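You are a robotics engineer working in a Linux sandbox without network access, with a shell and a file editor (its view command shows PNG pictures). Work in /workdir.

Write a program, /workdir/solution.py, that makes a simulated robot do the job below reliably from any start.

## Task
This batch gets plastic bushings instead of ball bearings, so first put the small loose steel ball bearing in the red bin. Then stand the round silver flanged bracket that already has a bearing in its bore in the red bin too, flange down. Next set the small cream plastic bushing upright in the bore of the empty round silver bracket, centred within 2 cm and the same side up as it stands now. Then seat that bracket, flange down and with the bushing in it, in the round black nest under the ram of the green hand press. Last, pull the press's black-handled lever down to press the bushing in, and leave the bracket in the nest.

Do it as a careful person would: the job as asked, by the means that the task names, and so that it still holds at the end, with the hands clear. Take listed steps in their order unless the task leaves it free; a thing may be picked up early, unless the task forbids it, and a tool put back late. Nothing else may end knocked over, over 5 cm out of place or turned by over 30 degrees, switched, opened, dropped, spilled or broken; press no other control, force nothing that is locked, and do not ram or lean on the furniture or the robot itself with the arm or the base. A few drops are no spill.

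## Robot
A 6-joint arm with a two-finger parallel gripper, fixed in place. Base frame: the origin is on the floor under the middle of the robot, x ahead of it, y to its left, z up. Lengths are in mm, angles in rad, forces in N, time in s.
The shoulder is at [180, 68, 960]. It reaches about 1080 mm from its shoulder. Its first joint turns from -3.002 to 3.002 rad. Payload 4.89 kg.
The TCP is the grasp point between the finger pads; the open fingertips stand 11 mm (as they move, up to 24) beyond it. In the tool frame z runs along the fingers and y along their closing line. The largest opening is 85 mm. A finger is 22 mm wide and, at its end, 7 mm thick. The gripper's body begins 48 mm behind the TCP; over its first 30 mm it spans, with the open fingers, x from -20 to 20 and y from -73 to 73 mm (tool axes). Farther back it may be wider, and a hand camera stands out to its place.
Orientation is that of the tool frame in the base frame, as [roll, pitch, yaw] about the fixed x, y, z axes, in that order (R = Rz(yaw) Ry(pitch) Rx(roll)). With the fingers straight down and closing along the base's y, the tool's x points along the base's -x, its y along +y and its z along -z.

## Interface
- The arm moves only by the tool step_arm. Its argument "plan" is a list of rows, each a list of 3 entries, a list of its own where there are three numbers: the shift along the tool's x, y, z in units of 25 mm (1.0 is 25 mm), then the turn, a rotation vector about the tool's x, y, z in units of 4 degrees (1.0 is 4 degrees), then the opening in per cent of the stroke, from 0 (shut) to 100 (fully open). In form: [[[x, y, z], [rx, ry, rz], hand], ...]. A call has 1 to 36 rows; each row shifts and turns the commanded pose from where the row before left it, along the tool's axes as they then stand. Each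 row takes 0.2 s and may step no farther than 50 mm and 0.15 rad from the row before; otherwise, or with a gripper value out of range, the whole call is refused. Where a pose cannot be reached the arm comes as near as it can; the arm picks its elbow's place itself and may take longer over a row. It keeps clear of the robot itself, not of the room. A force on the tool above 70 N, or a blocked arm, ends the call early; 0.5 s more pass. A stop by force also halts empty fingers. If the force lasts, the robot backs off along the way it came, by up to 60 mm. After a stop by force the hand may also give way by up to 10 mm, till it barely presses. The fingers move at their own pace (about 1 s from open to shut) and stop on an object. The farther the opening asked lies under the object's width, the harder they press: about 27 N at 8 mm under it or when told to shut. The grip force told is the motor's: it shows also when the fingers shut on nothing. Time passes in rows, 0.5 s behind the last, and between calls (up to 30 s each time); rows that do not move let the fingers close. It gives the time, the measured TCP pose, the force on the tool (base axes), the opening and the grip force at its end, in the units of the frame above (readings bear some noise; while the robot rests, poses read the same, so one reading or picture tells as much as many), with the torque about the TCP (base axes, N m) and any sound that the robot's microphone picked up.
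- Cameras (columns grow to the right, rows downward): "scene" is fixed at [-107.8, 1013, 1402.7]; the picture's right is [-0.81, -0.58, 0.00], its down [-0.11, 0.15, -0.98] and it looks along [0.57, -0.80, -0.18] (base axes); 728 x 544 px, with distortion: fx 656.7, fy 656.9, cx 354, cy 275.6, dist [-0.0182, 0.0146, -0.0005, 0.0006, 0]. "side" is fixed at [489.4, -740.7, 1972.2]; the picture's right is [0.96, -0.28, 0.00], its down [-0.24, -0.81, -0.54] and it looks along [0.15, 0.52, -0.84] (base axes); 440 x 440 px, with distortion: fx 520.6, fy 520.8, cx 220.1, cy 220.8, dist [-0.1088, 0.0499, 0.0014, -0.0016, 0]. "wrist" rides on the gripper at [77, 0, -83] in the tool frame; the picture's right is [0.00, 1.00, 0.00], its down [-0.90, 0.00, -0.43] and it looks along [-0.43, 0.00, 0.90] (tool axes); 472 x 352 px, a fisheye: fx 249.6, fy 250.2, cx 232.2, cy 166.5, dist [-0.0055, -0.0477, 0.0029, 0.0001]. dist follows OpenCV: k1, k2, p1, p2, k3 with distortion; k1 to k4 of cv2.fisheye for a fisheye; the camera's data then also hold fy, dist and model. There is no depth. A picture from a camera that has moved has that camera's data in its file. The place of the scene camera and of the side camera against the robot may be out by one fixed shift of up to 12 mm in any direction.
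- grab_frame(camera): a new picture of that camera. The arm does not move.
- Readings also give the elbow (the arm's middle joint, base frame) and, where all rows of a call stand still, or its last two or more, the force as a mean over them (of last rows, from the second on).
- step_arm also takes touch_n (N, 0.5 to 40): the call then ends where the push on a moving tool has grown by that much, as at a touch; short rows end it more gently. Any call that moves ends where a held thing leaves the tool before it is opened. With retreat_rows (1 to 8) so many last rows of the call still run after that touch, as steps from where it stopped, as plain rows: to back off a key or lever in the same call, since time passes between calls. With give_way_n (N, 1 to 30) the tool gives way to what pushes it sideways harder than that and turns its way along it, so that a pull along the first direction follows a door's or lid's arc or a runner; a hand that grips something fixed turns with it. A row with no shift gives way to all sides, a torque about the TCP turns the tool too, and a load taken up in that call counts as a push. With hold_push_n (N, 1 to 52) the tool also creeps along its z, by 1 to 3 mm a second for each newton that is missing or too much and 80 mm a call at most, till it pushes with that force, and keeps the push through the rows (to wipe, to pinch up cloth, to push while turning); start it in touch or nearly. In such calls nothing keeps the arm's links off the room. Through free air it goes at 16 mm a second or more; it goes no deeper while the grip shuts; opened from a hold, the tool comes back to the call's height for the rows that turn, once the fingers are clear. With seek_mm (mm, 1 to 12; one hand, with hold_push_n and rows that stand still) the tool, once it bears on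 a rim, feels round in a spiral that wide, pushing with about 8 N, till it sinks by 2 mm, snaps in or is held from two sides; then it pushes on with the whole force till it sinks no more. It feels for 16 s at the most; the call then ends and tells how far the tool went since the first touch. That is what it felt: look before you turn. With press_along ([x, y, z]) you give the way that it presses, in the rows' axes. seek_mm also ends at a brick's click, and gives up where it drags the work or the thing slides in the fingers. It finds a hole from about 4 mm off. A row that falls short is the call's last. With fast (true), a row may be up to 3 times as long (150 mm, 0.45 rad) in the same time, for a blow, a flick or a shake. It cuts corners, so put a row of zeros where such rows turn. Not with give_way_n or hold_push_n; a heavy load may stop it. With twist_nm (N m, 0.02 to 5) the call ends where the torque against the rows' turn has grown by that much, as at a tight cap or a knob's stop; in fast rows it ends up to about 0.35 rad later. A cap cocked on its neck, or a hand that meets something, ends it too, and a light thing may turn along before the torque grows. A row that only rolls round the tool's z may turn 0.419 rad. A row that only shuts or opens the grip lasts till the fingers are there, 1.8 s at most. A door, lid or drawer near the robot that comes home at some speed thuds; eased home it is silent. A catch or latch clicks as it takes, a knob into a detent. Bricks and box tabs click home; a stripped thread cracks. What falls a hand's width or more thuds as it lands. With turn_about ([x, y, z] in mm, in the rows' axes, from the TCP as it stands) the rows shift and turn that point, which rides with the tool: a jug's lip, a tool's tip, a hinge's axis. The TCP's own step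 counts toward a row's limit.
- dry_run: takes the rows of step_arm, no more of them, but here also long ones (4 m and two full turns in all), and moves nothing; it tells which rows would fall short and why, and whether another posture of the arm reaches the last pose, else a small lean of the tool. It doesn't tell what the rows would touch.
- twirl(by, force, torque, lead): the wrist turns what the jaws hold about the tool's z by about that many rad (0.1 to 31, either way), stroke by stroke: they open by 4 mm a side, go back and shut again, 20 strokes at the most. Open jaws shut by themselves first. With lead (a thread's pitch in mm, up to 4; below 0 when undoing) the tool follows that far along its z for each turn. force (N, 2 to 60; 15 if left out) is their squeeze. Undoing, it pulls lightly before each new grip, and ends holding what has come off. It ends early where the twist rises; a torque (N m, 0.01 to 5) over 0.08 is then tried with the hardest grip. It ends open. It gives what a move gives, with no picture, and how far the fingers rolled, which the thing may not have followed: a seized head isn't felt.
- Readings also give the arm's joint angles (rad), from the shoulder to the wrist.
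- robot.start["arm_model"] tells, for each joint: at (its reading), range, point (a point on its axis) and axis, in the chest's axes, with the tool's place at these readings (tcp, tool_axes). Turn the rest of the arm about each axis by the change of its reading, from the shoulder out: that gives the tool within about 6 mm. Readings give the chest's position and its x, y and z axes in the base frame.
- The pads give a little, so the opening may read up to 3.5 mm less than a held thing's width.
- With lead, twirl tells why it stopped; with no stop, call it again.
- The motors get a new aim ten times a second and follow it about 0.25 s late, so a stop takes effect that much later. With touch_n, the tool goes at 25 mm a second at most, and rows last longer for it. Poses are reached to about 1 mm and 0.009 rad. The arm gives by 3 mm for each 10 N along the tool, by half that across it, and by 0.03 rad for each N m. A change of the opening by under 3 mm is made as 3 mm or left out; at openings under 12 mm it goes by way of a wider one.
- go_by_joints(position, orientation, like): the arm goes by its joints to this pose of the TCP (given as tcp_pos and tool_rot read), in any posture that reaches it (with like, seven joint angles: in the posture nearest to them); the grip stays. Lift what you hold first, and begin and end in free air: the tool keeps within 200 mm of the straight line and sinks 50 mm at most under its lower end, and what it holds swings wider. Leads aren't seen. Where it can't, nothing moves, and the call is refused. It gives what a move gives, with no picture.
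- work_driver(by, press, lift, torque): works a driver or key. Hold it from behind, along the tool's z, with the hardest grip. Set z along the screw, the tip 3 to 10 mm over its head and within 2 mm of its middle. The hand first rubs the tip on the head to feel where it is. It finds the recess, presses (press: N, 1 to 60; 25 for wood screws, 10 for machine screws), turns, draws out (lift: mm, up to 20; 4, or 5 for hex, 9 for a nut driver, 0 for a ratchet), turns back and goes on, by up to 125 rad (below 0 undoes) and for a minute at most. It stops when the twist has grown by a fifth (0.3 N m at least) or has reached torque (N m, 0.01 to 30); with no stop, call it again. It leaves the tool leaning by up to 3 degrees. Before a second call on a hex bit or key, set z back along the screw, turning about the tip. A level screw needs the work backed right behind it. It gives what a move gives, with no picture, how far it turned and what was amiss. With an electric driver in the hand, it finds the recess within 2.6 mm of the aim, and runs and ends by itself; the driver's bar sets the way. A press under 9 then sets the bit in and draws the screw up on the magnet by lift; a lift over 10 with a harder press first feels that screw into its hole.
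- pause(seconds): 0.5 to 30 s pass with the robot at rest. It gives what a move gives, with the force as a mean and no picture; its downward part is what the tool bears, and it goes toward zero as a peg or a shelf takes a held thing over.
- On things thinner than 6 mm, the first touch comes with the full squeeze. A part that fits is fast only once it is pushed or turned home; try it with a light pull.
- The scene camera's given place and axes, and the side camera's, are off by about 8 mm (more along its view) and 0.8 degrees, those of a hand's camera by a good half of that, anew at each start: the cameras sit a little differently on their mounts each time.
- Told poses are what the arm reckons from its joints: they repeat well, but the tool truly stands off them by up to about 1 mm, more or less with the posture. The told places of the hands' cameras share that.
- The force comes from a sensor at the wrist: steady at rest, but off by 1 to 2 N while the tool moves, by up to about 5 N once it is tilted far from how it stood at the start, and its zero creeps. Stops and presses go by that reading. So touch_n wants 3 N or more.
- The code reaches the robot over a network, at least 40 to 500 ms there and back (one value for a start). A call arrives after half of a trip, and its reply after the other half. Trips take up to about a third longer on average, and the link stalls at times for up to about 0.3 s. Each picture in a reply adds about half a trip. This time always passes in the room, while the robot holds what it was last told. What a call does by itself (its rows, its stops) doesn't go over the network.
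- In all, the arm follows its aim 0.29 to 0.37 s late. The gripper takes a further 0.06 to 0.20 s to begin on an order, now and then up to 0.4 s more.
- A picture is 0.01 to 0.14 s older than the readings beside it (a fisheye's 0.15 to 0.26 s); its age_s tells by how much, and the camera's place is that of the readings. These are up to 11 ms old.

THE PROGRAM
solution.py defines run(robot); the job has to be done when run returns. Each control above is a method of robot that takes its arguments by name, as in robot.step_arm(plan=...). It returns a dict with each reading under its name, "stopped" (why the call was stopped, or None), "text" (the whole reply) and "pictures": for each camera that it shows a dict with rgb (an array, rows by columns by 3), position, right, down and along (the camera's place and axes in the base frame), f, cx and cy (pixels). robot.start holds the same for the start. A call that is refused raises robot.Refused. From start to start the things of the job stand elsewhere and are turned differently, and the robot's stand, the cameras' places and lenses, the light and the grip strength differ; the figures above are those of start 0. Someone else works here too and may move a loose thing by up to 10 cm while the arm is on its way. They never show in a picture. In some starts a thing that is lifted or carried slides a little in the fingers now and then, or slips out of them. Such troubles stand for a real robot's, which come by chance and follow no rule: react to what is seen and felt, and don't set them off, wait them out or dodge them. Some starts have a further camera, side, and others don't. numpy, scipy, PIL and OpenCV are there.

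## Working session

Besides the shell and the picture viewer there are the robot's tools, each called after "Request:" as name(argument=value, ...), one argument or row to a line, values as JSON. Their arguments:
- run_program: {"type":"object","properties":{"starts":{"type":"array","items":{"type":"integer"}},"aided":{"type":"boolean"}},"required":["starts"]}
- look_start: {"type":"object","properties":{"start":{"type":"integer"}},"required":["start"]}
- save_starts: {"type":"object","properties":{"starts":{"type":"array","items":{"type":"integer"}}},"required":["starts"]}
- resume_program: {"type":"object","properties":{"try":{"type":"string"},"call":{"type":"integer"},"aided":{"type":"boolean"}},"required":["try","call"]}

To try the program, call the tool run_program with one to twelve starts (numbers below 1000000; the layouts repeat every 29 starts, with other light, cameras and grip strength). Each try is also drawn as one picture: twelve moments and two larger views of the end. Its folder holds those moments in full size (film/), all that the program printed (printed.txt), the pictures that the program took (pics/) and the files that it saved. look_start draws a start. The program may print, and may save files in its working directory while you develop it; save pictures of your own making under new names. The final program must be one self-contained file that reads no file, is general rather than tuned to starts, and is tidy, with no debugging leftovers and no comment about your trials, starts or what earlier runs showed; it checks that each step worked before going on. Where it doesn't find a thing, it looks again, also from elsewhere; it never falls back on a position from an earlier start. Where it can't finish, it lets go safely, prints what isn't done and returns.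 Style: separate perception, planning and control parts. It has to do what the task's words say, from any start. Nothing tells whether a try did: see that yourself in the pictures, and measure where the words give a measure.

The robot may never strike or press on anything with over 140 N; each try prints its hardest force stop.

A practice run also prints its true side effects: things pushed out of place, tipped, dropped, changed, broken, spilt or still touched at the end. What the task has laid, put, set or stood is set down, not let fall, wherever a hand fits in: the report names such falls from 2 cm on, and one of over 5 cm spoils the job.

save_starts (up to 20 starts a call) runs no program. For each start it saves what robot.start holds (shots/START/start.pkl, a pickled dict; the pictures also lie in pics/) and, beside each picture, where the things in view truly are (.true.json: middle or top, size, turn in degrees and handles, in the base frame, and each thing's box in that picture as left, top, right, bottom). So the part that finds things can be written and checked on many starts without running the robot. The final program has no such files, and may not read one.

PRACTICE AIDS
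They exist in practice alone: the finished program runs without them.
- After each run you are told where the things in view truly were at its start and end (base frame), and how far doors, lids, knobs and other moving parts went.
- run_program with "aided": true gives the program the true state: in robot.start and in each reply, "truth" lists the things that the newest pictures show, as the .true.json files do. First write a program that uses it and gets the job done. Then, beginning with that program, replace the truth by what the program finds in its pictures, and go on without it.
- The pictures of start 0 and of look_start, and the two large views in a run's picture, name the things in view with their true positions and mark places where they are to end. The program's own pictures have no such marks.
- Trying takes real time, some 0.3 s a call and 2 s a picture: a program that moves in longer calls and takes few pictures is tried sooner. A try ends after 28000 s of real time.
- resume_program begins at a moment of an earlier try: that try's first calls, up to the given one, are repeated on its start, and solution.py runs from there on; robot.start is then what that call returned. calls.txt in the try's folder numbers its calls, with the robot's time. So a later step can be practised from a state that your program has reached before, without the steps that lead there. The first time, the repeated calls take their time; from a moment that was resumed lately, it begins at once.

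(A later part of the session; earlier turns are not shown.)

Request:
run_program(
  starts=[3,4,7,9,10,12,13,14,18,20,21,22],
  aided=true,
)

```text
start 3: the program ran to its end; ended at 778 s after 315 calls; force stops 0; side effects: line bracket tipped; picture: runs/012_start3/film.png
truly, at the start (base frame, mm): ball bearing middle [679.0, -59.0, 754.0], turned -69.0 degrees; red reject bin middle [896.0, 113.0, 787.0], turned -55.0 degrees; loaded bearing bracket middle [858.0, -222.0, 758.0], turned 84.0 degrees; red reject bin top [896.0, 113.0, 753.0], turned -55.0 degrees; drive coupling middle [710.0, 198.0, 758.0], turned 76.0 degrees; bearing bracket middle [940.0, -205.0, 758.0], turned 111.0 degrees; line press nest top [740.0, -380.0, 800.0], turned -90.0 degrees; line press lever middle [799.0, -434.0, 1265.0], turned to -0.0 degrees (shut 0.0, open 100.0)
truly, at the end (base frame, mm): ball bearing middle [865.0, 120.0, 758.0], turned -52.0 degrees; red reject bin middle [896.0, 113.0, 787.0], turned -55.0 degrees; loaded bearing bracket middle [867.0, 185.0, 771.0], turned 25.0 degrees; red reject bin top [896.0, 113.0, 753.0], turned -55.0 degrees; drive coupling middle [710.0, 198.0, 758.0], turned 76.0 degrees; bearing bracket middle [940.0, -205.0, 758.0], turned 111.0 degrees; line press nest top [740.0, -380.0, 800.0], turned -90.0 degrees; line press lever middle [799.0, -434.0, 1265.0], turned to -0.0 degrees (shut 0.0, open 100.0); line press ram middle [740.0, -380.0, 1025.0], slid to 0.0 (shut 0.0, open 40.0); voltage source power switch middle [936.0, -325.0, 1326.0], turned to -0.0 degrees (shut 0.0, open 50.0)
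truly, parts that move: line press lever turns from 0 (shut) to 100 (open) degrees: -0 at the start, -0 to -0 on the way, -0 at the end; line press ram slides from 0 (shut) to 40 (open) mm: 0 at the start, 0 to 0 on the way, 0 at the end; ball bearing slides from 0 (shut) to 6 (open) mm: 0 at the start, 0 to 0 on the way, 0 at the end; voltage source power switch turns from 0 (shut) to 50 (open) degrees: -0 at the start, -0 to -0 on the way, -0 at the end; power meter power switch turns from 0 (shut) to 50 (open) degrees: -0 at the start, -0 to -0 on the way, -0 at the end; voltage source dial turns from 0 (shut) to 240 (open) degrees: 0 at the start, 0 to 0 on the way, 0 at the end
Trying to find the press: the fingers do not show well in the hand camera.
Trying to find the press: the fingers do not show well in the hand camera.
Trying to stand the loaded bracket in the bin: the fingers have lost their hold.
Trying to stand the loaded bracket in the bin: something is in the way in the bin.
Trying to stand the loaded bracket in the bin: the fingers have lost their hold.
Trying to stand the loaded bracket in the bin: the loaded bracket was not found.
Trying to stand the loaded bracket in the bin: the loaded bracket was not found.
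Not done: stand the loaded bracket in the bin; set the bushing in the empty bracket; seat the bracket in the nest; press the bushing in.

start 4: the program ran to its end; ended at 366 s after 144 calls; force stops 0; side effects: none; picture: runs/012_start4/film.png
truly, at the start (base frame, mm): ball bearing middle [787.0, -244.0, 754.0], turned 163.0 degrees; red reject bin middle [923.0, 33.0, 787.0], turned 17.0 degrees; loaded bearing bracket middle [719.0, -247.0, 758.0], turned -2.0 degrees; red reject bin top [923.0, 33.0, 753.0], turned 17.0 degrees; drive coupling middle [748.0, 68.0, 758.0], turned -82.0 degrees; bearing bracket middle [854.0, -251.0, 758.0], turned 141.0 degrees; line press nest top [790.0, -380.0, 800.0], turned -90.0 degrees; line press lever middle [849.0, -434.0, 1265.0], turned to -0.0 degrees (shut 0.0, open 100.0)
truly, at the end (base frame, mm): red reject bin middle [923.0, 33.0, 787.0], turned 17.0 degrees; loaded bearing bracket middle [948.0, 25.0, 762.0], turned -10.0 degrees; red reject bin top [923.0, 33.0, 753.0], turned 17.0 degrees; drive coupling middle [791.0, -381.0, 812.0], turned -123.0 degrees; bearing bracket middle [790.0, -380.0, 808.0], turned 118.0 degrees; line press nest top [790.0, -380.0, 800.0], turned -90.0 degrees; line press lever middle [849.0, -434.0, 1265.0], turned to -0.0 degrees (shut 0.0, open 100.0); line press ram middle [790.0, -380.0, 1025.0], slid to 0.0 (shut 0.0, open 40.0); voltage source power switch middle [986.0, -325.0, 1326.0], turned to -0.0 degrees (shut 0.0, open 50.0)
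truly, parts that move: line press lever turns from 0 (shut) to 100 (open) degrees: -0 at the start, -0 to 92.2 on the way, -0 at the end; line press ram slides from 0 (shut) to 40 (open) mm: 0 at the start, 0 to 36.9 on the way, 0 at the end; ball bearing slides from 0 (shut) to 6 (open) mm: 0 at the start, 0 to 0 on the way, 0 at the end; voltage source power switch turns from 0 (shut) to 50 (open) degrees: -0 at the start, -0 to -0 on the way, -0 at the end; power meter power switch turns from 0 (shut) to 50 (open) degrees: -0 at the start, -0 to -0 on the way, -0 at the end; voltage source dial turns from 0 (shut) to 240 (open) degrees: 0 at the start, 0 to 0 on the way, 0 at the end
The job is done.

start 7: the program ran to its end; ended at 401 s after 164 calls; force stops 0; side effects: none; picture: runs/012_start7/film.png
truly, at the start (base frame, mm): ball bearing middle [742.0, -98.0, 754.0], turned 41.0 degrees; red reject bin middle [909.0, 26.0, 787.0], turned -103.0 degrees; loaded bearing bracket middle [673.0, -173.0, 758.0], turned -101.0 degrees; red reject bin top [909.0, 26.0, 753.0], turned -103.0 degrees; drive coupling middle [861.0, 167.0, 758.0], turned 85.0 degrees; bearing bracket middle [900.0, -204.0, 758.0], turned -175.0 degrees; line press nest top [740.0, -380.0, 800.0], turned -90.0 degrees; line press lever middle [799.0, -434.0, 1265.0], turned to -0.0 degrees (shut 0.0, open 100.0)
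truly, at the end (base frame, mm): ball bearing middle [884.0, 7.0, 758.0], turned 59.0 degrees; red reject bin middle [909.0, 26.0, 787.0], turned -103.0 degrees; loaded bearing bracket middle [929.0, 42.0, 762.0], turned -80.0 degrees; red reject bin top [909.0, 26.0, 753.0], turned -103.0 degrees; drive coupling middle [739.0, -382.0, 812.0], turned 28.0 degrees; bearing bracket middle [740.0, -380.0, 808.0], turned 163.0 degrees; line press nest top [740.0, -380.0, 800.0], turned -90.0 degrees; line press lever middle [799.0, -434.0, 1265.0], turned to -0.0 degrees (shut 0.0, open 100.0); line press ram middle [740.0, -380.0, 1025.0], slid to 0.0 (shut 0.0, open 40.0); voltage source power switch middle [936.0, -325.0, 1326.0], turned to -0.0 degrees (shut 0.0, open 50.0)
truly, parts that move: line press lever turns from 0 (shut) to 100 (open) degrees: -0 at the start, -0 to 91.6 on the way, -0 at the end; line press ram slides from 0 (shut) to 40 (open) mm: 0 at the start, 0 to 36.6 on the way, 0 at the end; ball bearing slides from 0 (shut) to 6 (open) mm: 0 at the start, 0 to 0 on the way, 0 at the end; voltage source power switch turns from 0 (shut) to 50 (open) degrees: -0 at the start, -0 to -0 on the way, -0 at the end; power meter power switch turns from 0 (shut) to 50 (open) degrees: -0 at the start, -0 to -0 on the way, -0 at the end; voltage source dial turns from 0 (shut) to 240 (open) degrees: 0 at the start, 0 to 0 on the way, 0 at the end
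Trying to set the bushing in the empty bracket: the bushing is not where it was.
Trying to set the bushing in the empty bracket: the bushing is not where it was.
The job is done.

start 9: the program ran to its end; ended at 312 s after 146 calls; force stops 0; side effects: none; picture: runs/012_start9/film.png
truly, at the start (base frame, mm): ball bearing middle [941.0, -124.0, 754.0], turned 75.0 degrees; red reject bin middle [867.0, 56.0, 787.0], turned 110.0 degrees; loaded bearing bracket middle [867.0, -207.0, 758.0], turned 79.0 degrees; red reject bin top [867.0, 56.0, 753.0], turned 110.0 degrees; drive coupling middle [740.0, -52.0, 758.0], turned -93.0 degrees; bearing bracket middle [784.0, -118.0, 758.0], turned -159.0 degrees; line press nest top [740.0, -380.0, 800.0], turned -90.0 degrees; line press lever middle [799.0, -434.0, 1265.0], turned to -0.0 degrees (shut 0.0, open 100.0)
truly, at the end (base frame, mm): ball bearing middle [879.0, 85.0, 758.0], turned 86.0 degrees; red reject bin middle [867.0, 56.0, 787.0], turned 110.0 degrees; loaded bearing bracket middle [861.0, 31.0, 762.0], turned 73.0 degrees; red reject bin top [867.0, 56.0, 753.0], turned 110.0 degrees; drive coupling middle [739.0, -379.0, 812.0], turned -117.0 degrees; bearing bracket middle [739.0, -379.0, 808.0], turned 176.0 degrees; line press nest top [740.0, -380.0, 800.0], turned -90.0 degrees; line press lever middle [799.0, -434.0, 1265.0], turned to -0.0 degrees (shut 0.0, open 100.0); line press ram middle [740.0, -380.0, 1025.0], slid to 0.0 (shut 0.0, open 40.0); voltage source power switch middle [936.0, -325.0, 1326.0], turned to -0.0 degrees (shut 0.0, open 50.0)
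truly, parts that move: line press lever turns from 0 (shut) to 100 (open) degrees: -0 at the start, -0 to 91.5 on the way, -0 at the end; line press ram slides from 0 (shut) to 40 (open) mm: 0 at the start, 0 to 36.6 on the way, 0 at the end; ball bearing slides from 0 (shut) to 6 (open) mm: 0 at the start, 0 to 0 on the way, 0 at the end; voltage source power switch turns from 0 (shut) to 50 (open) degrees: -0 at the start, -0 to -0 on the way, -0 at the end; power meter power switch turns from 0 (shut) to 50 (open) degrees: -0 at the start, -0 to -0 on the way, -0 at the end; voltage source dial turns from 0 (shut) to 240 (open) degrees: 0 at the start, 0 to 0 on the way, 0 at the end
The job is done.

start 10: the program ran to its end; ended at 379 s after 154 calls; force stops 0; side effects: none; picture: runs/012_start10/film.png
truly, at the start (base frame, mm): ball bearing middle [806.0, -182.0, 754.0], turned 171.0 degrees; red reject bin middle [880.0, -28.0, 787.0], turned -93.0 degrees; loaded bearing bracket middle [681.0, -273.0, 758.0], turned -17.0 degrees; red reject bin top [880.0, -28.0, 753.0], turned -93.0 degrees; drive coupling middle [890.0, 119.0, 758.0], turned 107.0 degrees; bearing bracket middle [674.0, -145.0, 758.0], turned 7.0 degrees; line press nest top [740.0, -380.0, 800.0], turned -90.0 degrees; line press lever middle [799.0, -434.0, 1265.0], turned to -0.0 degrees (shut 0.0, open 100.0)
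truly, at the end (base frame, mm): ball bearing middle [860.0, -3.0, 758.0], turned -157.0 degrees; red reject bin middle [880.0, -28.0, 787.0], turned -93.0 degrees; loaded bearing bracket middle [893.0, -50.0, 762.0], turned 49.0 degrees; red reject bin top [880.0, -28.0, 753.0], turned -93.0 degrees; drive coupling middle [740.0, -380.0, 812.0], turned 57.0 degrees; bearing bracket middle [739.0, -379.0, 808.0], turned -7.0 degrees; line press nest top [740.0, -380.0, 800.0], turned -90.0 degrees; line press lever middle [799.0, -434.0, 1265.0], turned to -0.0 degrees (shut 0.0, open 100.0); line press ram middle [740.0, -380.0, 1025.0], slid to 0.0 (shut 0.0, open 40.0); voltage source power switch middle [936.0, -325.0, 1326.0], turned to -0.0 degrees (shut 0.0, open 50.0)
truly, parts that move: line press lever turns from 0 (shut) to 100 (open) degrees: -0 at the start, -0 to 91.6 on the way, -0 at the end; line press ram slides from 0 (shut) to 40 (open) mm: 0 at the start, 0 to 36.6 on the way, 0 at the end; ball bearing slides from 0 (shut) to 6 (open) mm: 0 at the start, 0 to 0 on the way, 0 at the end; voltage source power switch turns from 0 (shut) to 50 (open) degrees: -0 at the start, -0 to -0 on the way, -0 at the end; voltage source dial turns from 0 (shut) to 240 (open) degrees: 0 at the start, 0 to 0 on the way, 0 at the end
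Trying to put the ball bearing in the bin: the ball bearing is not where it was.
The job is done.

start 12: the program ran to its end; ended at 835 s after 318 calls; force stops 0; side effects: coupling tipped; reject bin was pushed out of place; picture: runs/012_start12/film.png
truly, at the start (base frame, mm): ball bearing middle [753.0, 86.0, 754.0], turned 30.0 degrees; red reject bin middle [921.0, -54.0, 787.0], turned 28.0 degrees; loaded bearing bracket middle [874.0, -246.0, 758.0], turned 66.0 degrees; red reject bin top [921.0, -54.0, 753.0], turned 28.0 degrees; drive coupling middle [762.0, 165.0, 758.0], turned -39.0 degrees; bearing bracket middle [758.0, -265.0, 758.0], turned -66.0 degrees; line press nest top [740.0, -380.0, 800.0], turned -90.0 degrees; line press lever middle [799.0, -434.0, 1265.0], turned to -0.0 degrees (shut 0.0, open 100.0)
truly, at the end (base frame, mm): ball bearing middle [936.0, -16.0, 758.0], turned 33.0 degrees; red reject bin middle [968.0, -19.0, 787.0], turned 37.0 degrees; loaded bearing bracket middle [992.0, -16.0, 762.0], turned 119.0 degrees; red reject bin top [968.0, -19.0, 753.0], turned 37.0 degrees; drive coupling middle [757.0, -264.0, 768.0], turned -108.0 degrees; bearing bracket middle [758.0, -264.0, 758.0], turned -66.0 degrees; line press nest top [740.0, -380.0, 800.0], turned -90.0 degrees; line press lever middle [799.0, -434.0, 1265.0], turned to -0.0 degrees (shut 0.0, open 100.0); line press ram middle [740.0, -380.0, 1025.0], slid to 0.0 (shut 0.0, open 40.0); voltage source power switch middle [936.0, -325.0, 1326.0], turned to -0.0 degrees (shut 0.0, open 50.0)
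truly, parts that move: line press lever turns from 0 (shut) to 100 (open) degrees: -0 at the start, -0 to -0 on the way, -0 at the end; line press ram slides from 0 (shut) to 40 (open) mm: 0 at the start, 0 to 0 on the way, 0 at the end; voltage source power switch turns from 0 (shut) to 50 (open) degrees: -0 at the start, -0 to -0 on the way, -0 at the end; ball bearing slides from 0 (shut) to 6 (open) mm: 0 at the start, 0 to 0 on the way, 0 at the end; voltage source dial turns from 0 (shut) to 240 (open) degrees: 0 at the start, 0 to 0 on the way, 0 at the end
Trying to stand the loaded bracket in the bin: the way down is no longer free.
Trying to set the bushing in the empty bracket: the fingers have lost their hold.
Trying to set the bushing in the empty bracket: the bushing is not in the bore.
Trying to set the bushing in the empty bracket: the bushing was not found.
Trying to set the bushing in the empty bracket: the bushing was not found.
Not done: set the bushing in the empty bracket; seat the bracket in the nest; press the bushing in.

start 13: the program ran to its end; ended at 367 s after 162 calls; force stops 0; side effects: none; picture: runs/012_start13/film.png
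truly, at the start (base frame, mm): ball bearing middle [788.0, -248.0, 754.0], turned -56.0 degrees; red reject bin middle [883.0, -52.0, 787.0], turned 91.0 degrees; loaded bearing bracket middle [729.0, -92.0, 758.0], turned 88.0 degrees; red reject bin top [883.0, -52.0, 753.0], turned 91.0 degrees; drive coupling middle [875.0, 133.0, 758.0], turned 75.0 degrees; bearing bracket middle [740.0, 83.0, 758.0], turned 67.0 degrees; line press nest top [740.0, -380.0, 800.0], turned -90.0 degrees; line press lever middle [799.0, -434.0, 1265.0], turned to -0.0 degrees (shut 0.0, open 100.0)
truly, at the end (base frame, mm): ball bearing middle [903.0, -75.0, 758.0], turned -51.0 degrees; red reject bin middle [883.0, -52.0, 787.0], turned 91.0 degrees; loaded bearing bracket middle [867.0, -32.0, 762.0], turned 112.0 degrees; red reject bin top [883.0, -52.0, 753.0], turned 91.0 degrees; drive coupling middle [737.0, -380.0, 812.0], turned 24.0 degrees; bearing bracket middle [739.0, -380.0, 808.0], turned 28.0 degrees; line press nest top [740.0, -380.0, 800.0], turned -90.0 degrees; line press lever middle [799.0, -434.0, 1265.0], turned to -0.0 degrees (shut 0.0, open 100.0); line press ram middle [740.0, -380.0, 1025.0], slid to 0.0 (shut 0.0, open 40.0); voltage source power switch middle [936.0, -325.0, 1326.0], turned to -0.0 degrees (shut 0.0, open 50.0)
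truly, parts that move: line press lever turns from 0 (shut) to 100 (open) degrees: -0 at the start, -0 to 92.1 on the way, -0 at the end; line press ram slides from 0 (shut) to 40 (open) mm: 0 at the start, 0 to 36.8 on the way, 0 at the end; ball bearing slides from 0 (shut) to 6 (open) mm: 0 at the start, 0 to 0 on the way, 0 at the end; voltage source power switch turns from 0 (shut) to 50 (open) degrees: -0 at the start, -0 to -0 on the way, -0 at the end; power meter power switch turns from 0 (shut) to 50 (open) degrees: -0 at the start, -0 to -0 on the way, -0 at the end; voltage source dial turns from 0 (shut) to 240 (open) degrees: 0 at the start, 0 to 0 on the way, 0 at the end
Trying to stand the loaded bracket in the bin: something is in the way in the bin.
The job is done.

start 14: the program ran to its end; ended at 300 s after 144 calls; force stops 0; side effects: none; picture: runs/012_start14/film.png
truly, at the start (base frame, mm): ball bearing middle [708.0, -134.0, 754.0], turned -12.0 degrees; red reject bin middle [911.0, 120.0, 787.0], turned 96.0 degrees; loaded bearing bracket middle [831.0, -234.0, 758.0], turned -160.0 degrees; red reject bin top [911.0, 120.0, 753.0], turned 96.0 degrees; drive coupling middle [945.0, -52.0, 758.0], turned -106.0 degrees; bearing bracket middle [767.0, -124.0, 758.0], turned -82.0 degrees; line press nest top [740.0, -380.0, 800.0], turned -90.0 degrees; line press lever middle [799.0, -434.0, 1265.0], turned to -0.0 degrees (shut 0.0, open 100.0)
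truly, at the end (base frame, mm): ball bearing middle [889.0, 144.0, 758.0], turned 12.0 degrees; red reject bin middle [911.0, 120.0, 787.0], turned 96.0 degrees; loaded bearing bracket middle [926.0, 103.0, 762.0], turned -137.0 degrees; red reject bin top [911.0, 120.0, 753.0], turned 96.0 degrees; drive coupling middle [742.0, -380.0, 812.0], turned -138.0 degrees; bearing bracket middle [740.0, -381.0, 808.0], turned -107.0 degrees; line press nest top [740.0, -380.0, 800.0], turned -90.0 degrees; line press lever middle [799.0, -434.0, 1265.0], turned to -0.0 degrees (shut 0.0, open 100.0); line press ram middle [740.0, -380.0, 1025.0], slid to 0.0 (shut 0.0, open 40.0); voltage source power switch middle [936.0, -325.0, 1326.0], turned to -0.0 degrees (shut 0.0, open 50.0)
truly, parts that move: line press lever turns from 0 (shut) to 100 (open) degrees: -0 at the start, -0 to 91.7 on the way, -0 at the end; line press ram slides from 0 (shut) to 40 (open) mm: 0 at the start, 0 to 36.7 on the way, 0 at the end; ball bearing slides from 0 (shut) to 6 (open) mm: 0 at the start, 0 to 0 on the way, 0 at the end; voltage source power switch turns from 0 (shut) to 50 (open) degrees: -0 at the start, -0 to -0 on the way, -0 at the end; power meter power switch turns from 0 (shut) to 50 (open) degrees: -0 at the start, -0 to -0 on the way, -0 at the end; voltage source dial turns from 0 (shut) to 240 (open) degrees: 0 at the start, 0 to 0 on the way, 0 at the end
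The job is done.

start 18: the program ran to its end; ended at 375 s after 155 calls; force stops 0; side effects: none; picture: runs/012_start18/film.png
truly, at the start (base frame, mm): ball bearing middle [816.0, 24.0, 754.0], turned -178.0 degrees; red reject bin middle [950.0, -210.0, 787.0], turned 135.0 degrees; loaded bearing bracket middle [745.0, -247.0, 758.0], turned 103.0 degrees; red reject bin top [950.0, -210.0, 753.0], turned 135.0 degrees; drive coupling middle [808.0, 149.0, 758.0], turned 72.0 degrees; bearing bracket middle [772.0, -75.0, 758.0], turned 110.0 degrees; line press nest top [790.0, -380.0, 800.0], turned -90.0 degrees; line press lever middle [849.0, -434.0, 1265.0], turned to -0.0 degrees (shut 0.0, open 100.0)
truly, at the end (base frame, mm): ball bearing middle [920.0, -208.0, 758.0], turned 166.0 degrees; red reject bin middle [950.0, -210.0, 787.0], turned 135.0 degrees; loaded bearing bracket middle [955.0, -176.0, 762.0], turned 126.0 degrees; red reject bin top [950.0, -210.0, 753.0], turned 135.0 degrees; drive coupling middle [791.0, -381.0, 812.0], turned 19.0 degrees; bearing bracket middle [791.0, -380.0, 808.0], turned 83.0 degrees; line press nest top [790.0, -380.0, 800.0], turned -90.0 degrees; line press lever middle [849.0, -434.0, 1265.0], turned to -0.0 degrees (shut 0.0, open 100.0); line press ram middle [790.0, -380.0, 1025.0], slid to 0.0 (shut 0.0, open 40.0); voltage source power switch middle [986.0, -325.0, 1326.0], turned to -0.0 degrees (shut 0.0, open 50.0)
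truly, parts that move: line press lever turns from 0 (shut) to 100 (open) degrees: -0 at the start, -0 to 91.9 on the way, -0 at the end; line press ram slides from 0 (shut) to 40 (open) mm: 0 at the start, 0 to 36.7 on the way, 0 at the end; ball bearing slides from 0 (shut) to 6 (open) mm: 0 at the start, 0 to 0 on the way, 0 at the end; voltage source power switch turns from 0 (shut) to 50 (open) degrees: -0 at the start, -0 to -0 on the way, -0 at the end; power meter power switch turns from 0 (shut) to 50 (open) degrees: -0 at the start, -0 to -0 on the way, -0 at the end; voltage source dial turns from 0 (shut) to 240 (open) degrees: 0 at the start, 0 to 0 on the way, 0 at the end
Trying to set the bushing in the empty bracket: the bushing is not where it was.
The job is done.

start 20: the program ran to its end; ended at 388 s after 165 calls; force stops 0; side effects: none; picture: runs/012_start20/film.png
truly, at the start (base frame, mm): ball bearing middle [900.0, -157.0, 754.0], turned -174.0 degrees; red reject bin middle [924.0, 8.0, 787.0], turned -152.0 degrees; loaded bearing bracket middle [682.0, -17.0, 758.0], turned -132.0 degrees; red reject bin top [924.0, 8.0, 753.0], turned -152.0 degrees; drive coupling middle [738.0, 56.0, 758.0], turned 169.0 degrees; bearing bracket middle [760.0, 8.0, 758.0], turned -1.0 degrees; line press nest top [740.0, -380.0, 800.0], turned -90.0 degrees; line press lever middle [799.0, -434.0, 1265.0], turned to -0.0 degrees (shut 0.0, open 100.0)
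truly, at the end (base frame, mm): red reject bin middle [924.0, 8.0, 787.0], turned -152.0 degrees; loaded bearing bracket middle [936.0, 29.0, 762.0], turned -125.0 degrees; red reject bin top [924.0, 8.0, 753.0], turned -152.0 degrees; drive coupling middle [738.0, -379.0, 812.0], turned -180.0 degrees; bearing bracket middle [738.0, -379.0, 808.0], turned -34.0 degrees; line press nest top [740.0, -380.0, 800.0], turned -90.0 degrees; line press lever middle [799.0, -434.0, 1265.0], turned to -0.0 degrees (shut 0.0, open 100.0); line press ram middle [740.0, -380.0, 1025.0], slid to 0.0 (shut 0.0, open 40.0)
truly, parts that move: line press lever turns from 0 (shut) to 100 (open) degrees: -0 at the start, -0 to 92 on the way, -0 at the end; line press ram slides from 0 (shut) to 40 (open) mm: 0 at the start, 0 to 36.8 on the way, 0 at the end; ball bearing slides from 0 (shut) to 6 (open) mm: 0 at the start, 0 to 0 on the way, 0 at the end; voltage source power switch turns from 0 (shut) to 50 (open) degrees: -0 at the start, -0 to -0 on the way, -0 at the end; power meter power switch turns from 0 (shut) to 50 (open) degrees: -0 at the start, -0 to -0 on the way, -0 at the end; voltage source dial turns from 0 (shut) to 240 (open) degrees: 0 at the start, 0 to 0 on the way, 0 at the end
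The job is done.

start 21: the program ran to its end; ended at 323 s after 146 calls; force stops 0; side effects: none; picture: runs/012_start21/film.png
truly, at the start (base frame, mm): ball bearing middle [974.0, -135.0, 754.0], turned 90.0 degrees; red reject bin middle [889.0, -25.0, 787.0], turned 6.0 degrees; loaded bearing bracket middle [712.0, -25.0, 758.0], turned -119.0 degrees; red reject bin top [889.0, -25.0, 753.0], turned 6.0 degrees; drive coupling middle [793.0, 198.0, 758.0], turned -131.0 degrees; bearing bracket middle [719.0, -105.0, 758.0], turned 61.0 degrees; line press nest top [740.0, -380.0, 800.0], turned -90.0 degrees; line press lever middle [799.0, -434.0, 1265.0], turned to -0.0 degrees (shut 0.0, open 100.0)
truly, at the end (base frame, mm): ball bearing middle [926.0, 27.0, 758.0], turned 72.0 degrees; red reject bin middle [898.0, 46.0, 787.0], turned 4.0 degrees; loaded bearing bracket middle [878.0, 45.0, 762.0], turned -123.0 degrees; red reject bin top [898.0, 46.0, 753.0], turned 4.0 degrees; drive coupling middle [742.0, -380.0, 812.0], turned -174.0 degrees; bearing bracket middle [741.0, -380.0, 808.0], turned 45.0 degrees; line press nest top [740.0, -380.0, 800.0], turned -90.0 degrees; line press lever middle [799.0, -434.0, 1265.0], turned to -0.0 degrees (shut 0.0, open 100.0); line press ram middle [740.0, -380.0, 1025.0], slid to 0.0 (shut 0.0, open 40.0); voltage source power switch middle [936.0, -325.0, 1326.0], turned to -0.0 degrees (shut 0.0, open 50.0)
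truly, parts that move: line press lever turns from 0 (shut) to 100 (open) degrees: -0 at the start, -0 to 91.7 on the way, -0 at the end; line press ram slides from 0 (shut) to 40 (open) mm: 0 at the start, 0 to 36.7 on the way, 0 at the end; ball bearing slides from 0 (shut) to 6 (open) mm: 0 at the start, 0 to 0 on the way, 0 at the end; voltage source power switch turns from 0 (shut) to 50 (open) degrees: -0 at the start, -0 to -0 on the way, -0 at the end; power meter power switch turns from 0 (shut) to 50 (open) degrees: -0 at the start, -0 to -0 on the way, -0 at the end; voltage source dial turns from 0 (shut) to 240 (open) degrees: 0 at the start, 0 to 0 on the way, 0 at the end
The job is done.

start 22: the program ran to its end; ended at 295 s after 144 calls; force stops 0; side effects: none; picture: runs/012_start22/film.png
truly, at the start (base frame, mm): ball bearing middle [980.0, -183.0, 754.0], turned 54.0 degrees; red reject bin middle [940.0, 57.0, 787.0], turned -104.0 degrees; loaded bearing bracket middle [783.0, -1.0, 758.0], turned -171.0 degrees; red reject bin top [940.0, 57.0, 753.0], turned -104.0 degrees; drive coupling middle [692.0, -37.0, 758.0], turned 30.0 degrees; bearing bracket middle [707.0, -96.0, 758.0], turned -68.0 degrees; line press nest top [740.0, -380.0, 800.0], turned -90.0 degrees; line press lever middle [799.0, -434.0, 1265.0], turned to -0.0 degrees (shut 0.0, open 100.0)
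truly, at the end (base frame, mm): ball bearing middle [969.0, 75.0, 758.0], turned 74.0 degrees; red reject bin middle [940.0, 57.0, 787.0], turned -104.0 degrees; loaded bearing bracket middle [920.0, 41.0, 762.0], turned -157.0 degrees; red reject bin top [940.0, 57.0, 753.0], turned -104.0 degrees; drive coupling middle [740.0, -380.0, 812.0], turned 13.0 degrees; bearing bracket middle [740.0, -379.0, 808.0], turned -85.0 degrees; line press nest top [740.0, -380.0, 800.0], turned -90.0 degrees; line press lever middle [799.0, -434.0, 1265.0], turned to -0.0 degrees (shut 0.0, open 100.0); line press ram middle [740.0, -380.0, 1025.0], slid to 0.0 (shut 0.0, open 40.0)
truly, parts that move: line press lever turns from 0 (shut) to 100 (open) degrees: -0 at the start, -0 to 91.6 on the way, -0 at the end; line press ram slides from 0 (shut) to 40 (open) mm: 0 at the start, 0 to 36.6 on the way, 0 at the end; ball bearing slides from 0 (shut) to 6 (open) mm: 0 at the start, 0 to 0 on the way, 0 at the end; voltage source power switch turns from 0 (shut) to 50 (open) degrees: -0 at the start, -0 to -0 on the way, -0 at the end; power meter power switch turns from 0 (shut) to 50 (open) degrees: -0 at the start, -0 to -0 on the way, -0 at the end; voltage source dial turns from 0 (shut) to 240 (open) degrees: 0 at the start, 0 to 0 on the way, 0 at the end
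The job is done.
```

```bash
cd /workdir; head -50 runs/012_start3/notes.txt | cut -c1-260; echo; head -48 runs/012_start12/notes.txt | cut -c1-260; cat lg.py
```

```text
8 TROUBLE the fingers do not show well in the hand camera
14 TROUBLE the fingers do not show well in the hand camera
20 press Frame(x=np.float64(740.3933783234398), y=np.float64(-380.53851870248957), yaw=np.float64(-0.0026802397865692195)) (array([ 0.4, -0.5]), np.float64(-0.15)) mount [-0.4 -2.7 11.8] [-0.06 -0.11 -0.32] tape [  40. -173.    0.]
22 p10 sight 230 [('loa', 0.52, [1.4, -0.8], ''), ('emp', 0.51, [1.3, -0.5], ''), ('bal', 0.45, [0.9, -1.7], '')]
24 p11 sight 230 [('bal', 0.6, [1.1, 0.0], ''), ('loa', 0.52, [1.0, -0.9], ''), ('bus', 0.37, [199.5, -64.4], '')]
26 p12 sight 230 [('bus', 0.68, [-0.7, 1.5], '')]
28 p13 sight 20 [('loa', 0.42, [0.4, 0.0], [1.2, -5.8])]
28 p13 sight 115 [('emp', 0.52, [2.5, 0.1], ''), ('loa', 0.46, [0.9, 0.1], '')]
30 p14 sight 20 [('emp', 0.63, [0.5, -0.9], [-1.8, -2.2])]
30 p14 sight 115 [('loa', 0.73, [0.3, -1.1], ''), ('emp', 0.66, [0.6, -0.9], '')]
32 p15 sight 20 [('bal', 0.73, [0.8, -0.6], [2.9000000953674316, 0.0])]
32 p15 sight 115 [('bal', 0.72, [0.7, -0.6], '')]
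34 p16 sight 20 []
34 p16 sight 115 []
36 p17 sight 20 [('bus', 0.73, [0.5, -0.1], [0.4000000059604645, 2.9000000953674316])]
36 p17 sight 115 [('bus', 0.72, [0.6, 0.1], '')]
36 press Frame(x=np.float64(740.372092234156), y=np.float64(-380.4955431361139), yaw=np.float64(-0.0029600080389803707)) (array([ 0.4, -0.5]), np.float64(-0.17)) mount [-0.4 -2.7 11.8] [-0.05 -0.11 -0.31] tape [  40. -173.    0.]
38 p18 sight 20 [('bal', 0.72, [0.7, -0.7], [2.9000000953674316, 0.0])]
42 p19 sight 12 [('bal', 0.59, [0.9, -0.6], [2.4000000953674316, 0.0])]
46 took ball bearing 20.8 tilt 0
50 touch ball bearing 0.1
54 p21 sight 20 [('bal', 0.55, [1.3, 0.0], [2.200000047683716, 0.0])]
56 p22 sight 20 [('loa', 0.45, [0.8, -0.2], [1.2, -6.5])]
60 p23 sight 12 [('loa', 0.49, [0.8, -0.6], [1.9, -7.2])]
64 STOP put_in_bin/take/rise/follow/send stopped in row 6: the held thing left the tool; the commande [857.9, -221.7, 794.1]
64 TROUBLE the fingers have lost their hold
68 touch loaded bracket 15.1
68 TROUBLE something is in the way in the bin
69 STOP put_in_bin/travel/follow/send stopped in row 7: the held thing left the tool; the commande [919.2, 103.5, 880.5]
70 TROUBLE the fingers have lost their hold
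72 p25 sight 20 []
72 p25 sight 115 [('bal', 0.71, [0.2, 0.0], '')]
74 p26 sight 230 [('bal', 0.5, [0.5, -0.2], ''), ('bus', 0.35, [169.4, -19.4], ''), ('bus', 0.34, [1.5, 1.4], '')]
76 p27 sight 20 []
76 p27 sight 115 [('bal', 0.66, [0.7, -0.6], '')]
78 p28 sight 230 [('bus', 0.56, [159.0, -75.8], ''), ('bus', 0.29, [159.3, -12.8], '')]
80 p29 sight 230 [('emp', 0.49, [1.3, -0.0], ''), ('emp', 0.38, [-259.6, -110.6], '')]
82 p30 sight 20 [('bal', 0.44, [-186.0, -440.7], [1.7999999523162842, 0.0])]
82 p30 sight 115 [('bal', 0.45, [-185.8, -440.6], '')]
84 p31 sight 230 [('emp', 0.53, [1.1, -1.0], '')]
86 p32 sight 230 [('bus', 0.66, [-1.4, -0.0], ''), ('bal', 0.51, [-1.7, -0.8], ''), ('emp', 0.3, [-72.1, 394.5], '')]
88 p33 sight 20 []
88 p33 sight 115 [('bal', 0.72, [0.8, 0.3], '')]
90 p34 sight 230 [('bal', 0.36, [-185.2, -560.9], '')]
92 p35 sight 20 [('bal', 0.27, [-186.6, -560.8], [1.100000023841858, 0.0])]
92 p35 sight 115 [('bal', 0.31, [-186.6, -560.8], '')]
94 p36 sight 230 [('bus', 0.61, [1.7, -0.3], ''), ('bal', 0.34, [2.1, -1.5], '')]
96 p37 sight 230 [('bal', 0.59, [0.1, 0.1], '')]
98 p38 sight 230 [('emp', 0.31, [-0.1, 0.7], '')]
100 p39 sight 230 [('emp', 0.63, [0.5, -1.0], ''), ('bal', 0.29, [-179.1, -433.3], '')]

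8 press Frame(x=np.float64(741.8835514111217), y=np.float64(-380.46119247432824), yaw=np.float64(-2.4387808931896374e-05)) (array([ 1.9, -0.5]), np.float64(-0.0)) mount [-1.  -4.9 -3.6] [ 0.21 -0.04  0.46] tape [ -38. -176.    0.]
10 p4 sight 230 [('emp', 0.55, [1.5, -0.0], ''), ('loa', 0.43, [2.2, 0.0], '')]
12 p5 sight 230 [('bal', 0.45, [1.6, 0.9], ''), ('loa', 0.43, [2.3, -1.5], ''), ('bus', 0.4, [2.1, 2.0], '')]
14 p6 sight 230 [('bus', 0.62, [2.1, 0.5], ''), ('bal', 0.58, [0.5, -0.2], '')]
16 p7 sight 20 [('emp', 0.57, [1.3, 0.1], [-1.6, -1.8])]
16 p7 sight 115 [('emp', 0.6, [1.3, 0.1], '')]
18 p8 sight 20 [('loa', 0.55, [2.0, 0.3], [2.7, -7.0])]
18 p8 sight 115 [('loa', 0.6, [1.9, 0.3], '')]
20 p9 sight 20 [('bal', 0.58, [1.3, 0.2], [2.299999952316284, 0.0])]
20 p9 sight 115 [('bal', 0.56, [1.3, 0.2], ''), ('bus', 0.43, [1.0, 0.1], '')]
22 p10 sight 20 [('bus', 0.55, [1.2, 0.1], [0.30000001192092896, 2.200000047683716])]
22 p10 sight 115 [('bal', 0.73, [1.0, -0.1], ''), ('bus', 0.59, [1.3, 0.0], '')]
22 press Frame(x=np.float64(741.4061568315448), y=np.float64(-380.4063800535221), yaw=np.float64(9.024566790658453e-05)) (array([ 1.4, -0.4]), np.float64(0.01)) mount [-1.1 -4.9 -3.5] [ 0.27 -0.03  0.45] tape [ -38. -175.    0.]
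24 p11 sight 20 [('bal', 0.62, [0.9, 0.2], [2.5, 0.0])]
28 p12 sight 12 [('bal', 0.58, [0.7, -0.4], [2.299999952316284, 0.0])]
32 took ball bearing 21.1 tilt 0
36 touch ball bearing 1.7
40 p14 sight 20 [('bal', 0.47, [1.5, 0.5], [1.899999976158142, 0.0])]
42 p15 sight 20 [('loa', 0.57, [1.5, 0.2], [2.7, -7.3])]
46 p16 sight 12 [('loa', 0.54, [-0.4, -1.6], [3.1, -9.3])]
50 took loaded bracket 28.9 tilt 15
52 TROUBLE the way down is no longer free
56 touch loaded bracket 4.4
60 p19 sight 20 [('loa', 0.53, [0.8, 0.3], [2.8, -5.1])]
62 p20 sight 20 [('emp', 0.57, [1.4, 0.2], [-1.4, -2.1])]
64 p21 sight 20 [('bus', 0.58, [0.4, 0.3], [0.30000001192092896, 2.299999952316284])]
68 p22 sight 12 [('bus', 0.5, [0.0, 0.2], [0.20000000298023224, 2.0])]
72 took bushing 19.0 tilt 0
73 STOP fit_bushing/travel/follow/send stopped in row 21: the held thing left the tool; the command [758.1, -255.0, 821.9]
74 TROUBLE the fingers have lost their hold
76 p23 sight 20 [('emp', 0.57, [1.2, 0.1], [-1.4, -1.9])]
78 p24 sight 20 [('emp', 0.6, [1.0, 0.0], [-1.5, -1.8])]
78 p24 sight 115 [('emp', 0.61, [1.0, 0.1], ''), ('bus', 0.34, [2.6, 1.2, ('TILT', 90)], ''), ('bal', 0.32, [-254.9, -303.7], '')]
80 p25 sight 20 [('bus', 0.52, [3.6, -0.5, ('TILT', 90)], [0.0, 2.0999999046325684])]
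80 p25 sight 115 [('emp', 0.63, [1.2, -0.4], ''), ('bus', 0.53, [3.5, -0.5, ('TILT', 90)], '')]
83 p26 sight 12 [('bus', 0.43, [1.9, -2.7, ('TILT', 90)], [0.30000001192092896, 1.7000000476837158])]
87 took bushing 18.4 tilt 0
89 p27 sight 12 [('emp', 0.57, [0.3, -0.4], [-0.2, -2.8])]
94 touch bushing 4.4
98 p28 sight 20 [('emp', 0.5, [0.7, 0.5], [-1.9, -0.7])]
98 TROUBLE the bushing is not in the bore
100 p29 sight 20 [('emp', 0.5, [0.9, 0.3], [-2.2, -0.4])]
102 p30 sight 230 [('emp', 0.51, [0.9, 0.1], ''), ('bus', 0.34, [-76.5, -54.9, ('TILT', 69)], '')]
104 p31 sight 20 [('bal', 0.35, [-256.5, -304.1], [1.399999976158142, 0.0])]
104 p31 sight 115 [('bal', 0.37, [-256.5, -304.1], ''), ('bus', 0.3, [2.9, -14.7, ('TILT', 69)], '')]
106 p32 sight 20 [('emp', 0.51, [0.7, 0.3], [-1.9, -0.4])]
106 p32 sight 115 [('emp', 0.52, [0.7, 0.2], ''), ('bal', 0.43, [-254.9, -303.7], '')]
108 p33 sight 230 [('loa', 0.51, [2.0, 0.1], ''), ('emp', 0.39, [171.4, 244.8], '')]
import pickle,sys,numpy as np
from scipy.spatial.transform import Rotation as Rot
np.set_printoptions(suppress=True,precision=1,linewidth=170)
def show(run,name,a,b):
    L=pickle.load(open(f'runs/{run}/log.pkl','rb'))
    for k,(r,n,t) in list(enumerate(L))[a:b]:
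        T=[x for x in r.get('truth',[]) if x['name']==name and 'moves' not in x]
        s=''
        if T: s=str(T[0]['centre'])+' tilt %s'%T[0]['tilt']+' inhand '+str(Rot.from_euler('xyz',r['tool_rot']).as_matrix().T@(np.array(T[0]['centre'])-r['tcp_pos']))
        print(k,r['t'],n,t,r['tcp_pos'],r['gripper_width'],r['ft_force'],s,(r['stopped'] or '')[:45])
if __name__=='__main__': show(sys.argv[1],sys.argv[2],int(sys.argv[3]),int(sys.argv[4]))
```

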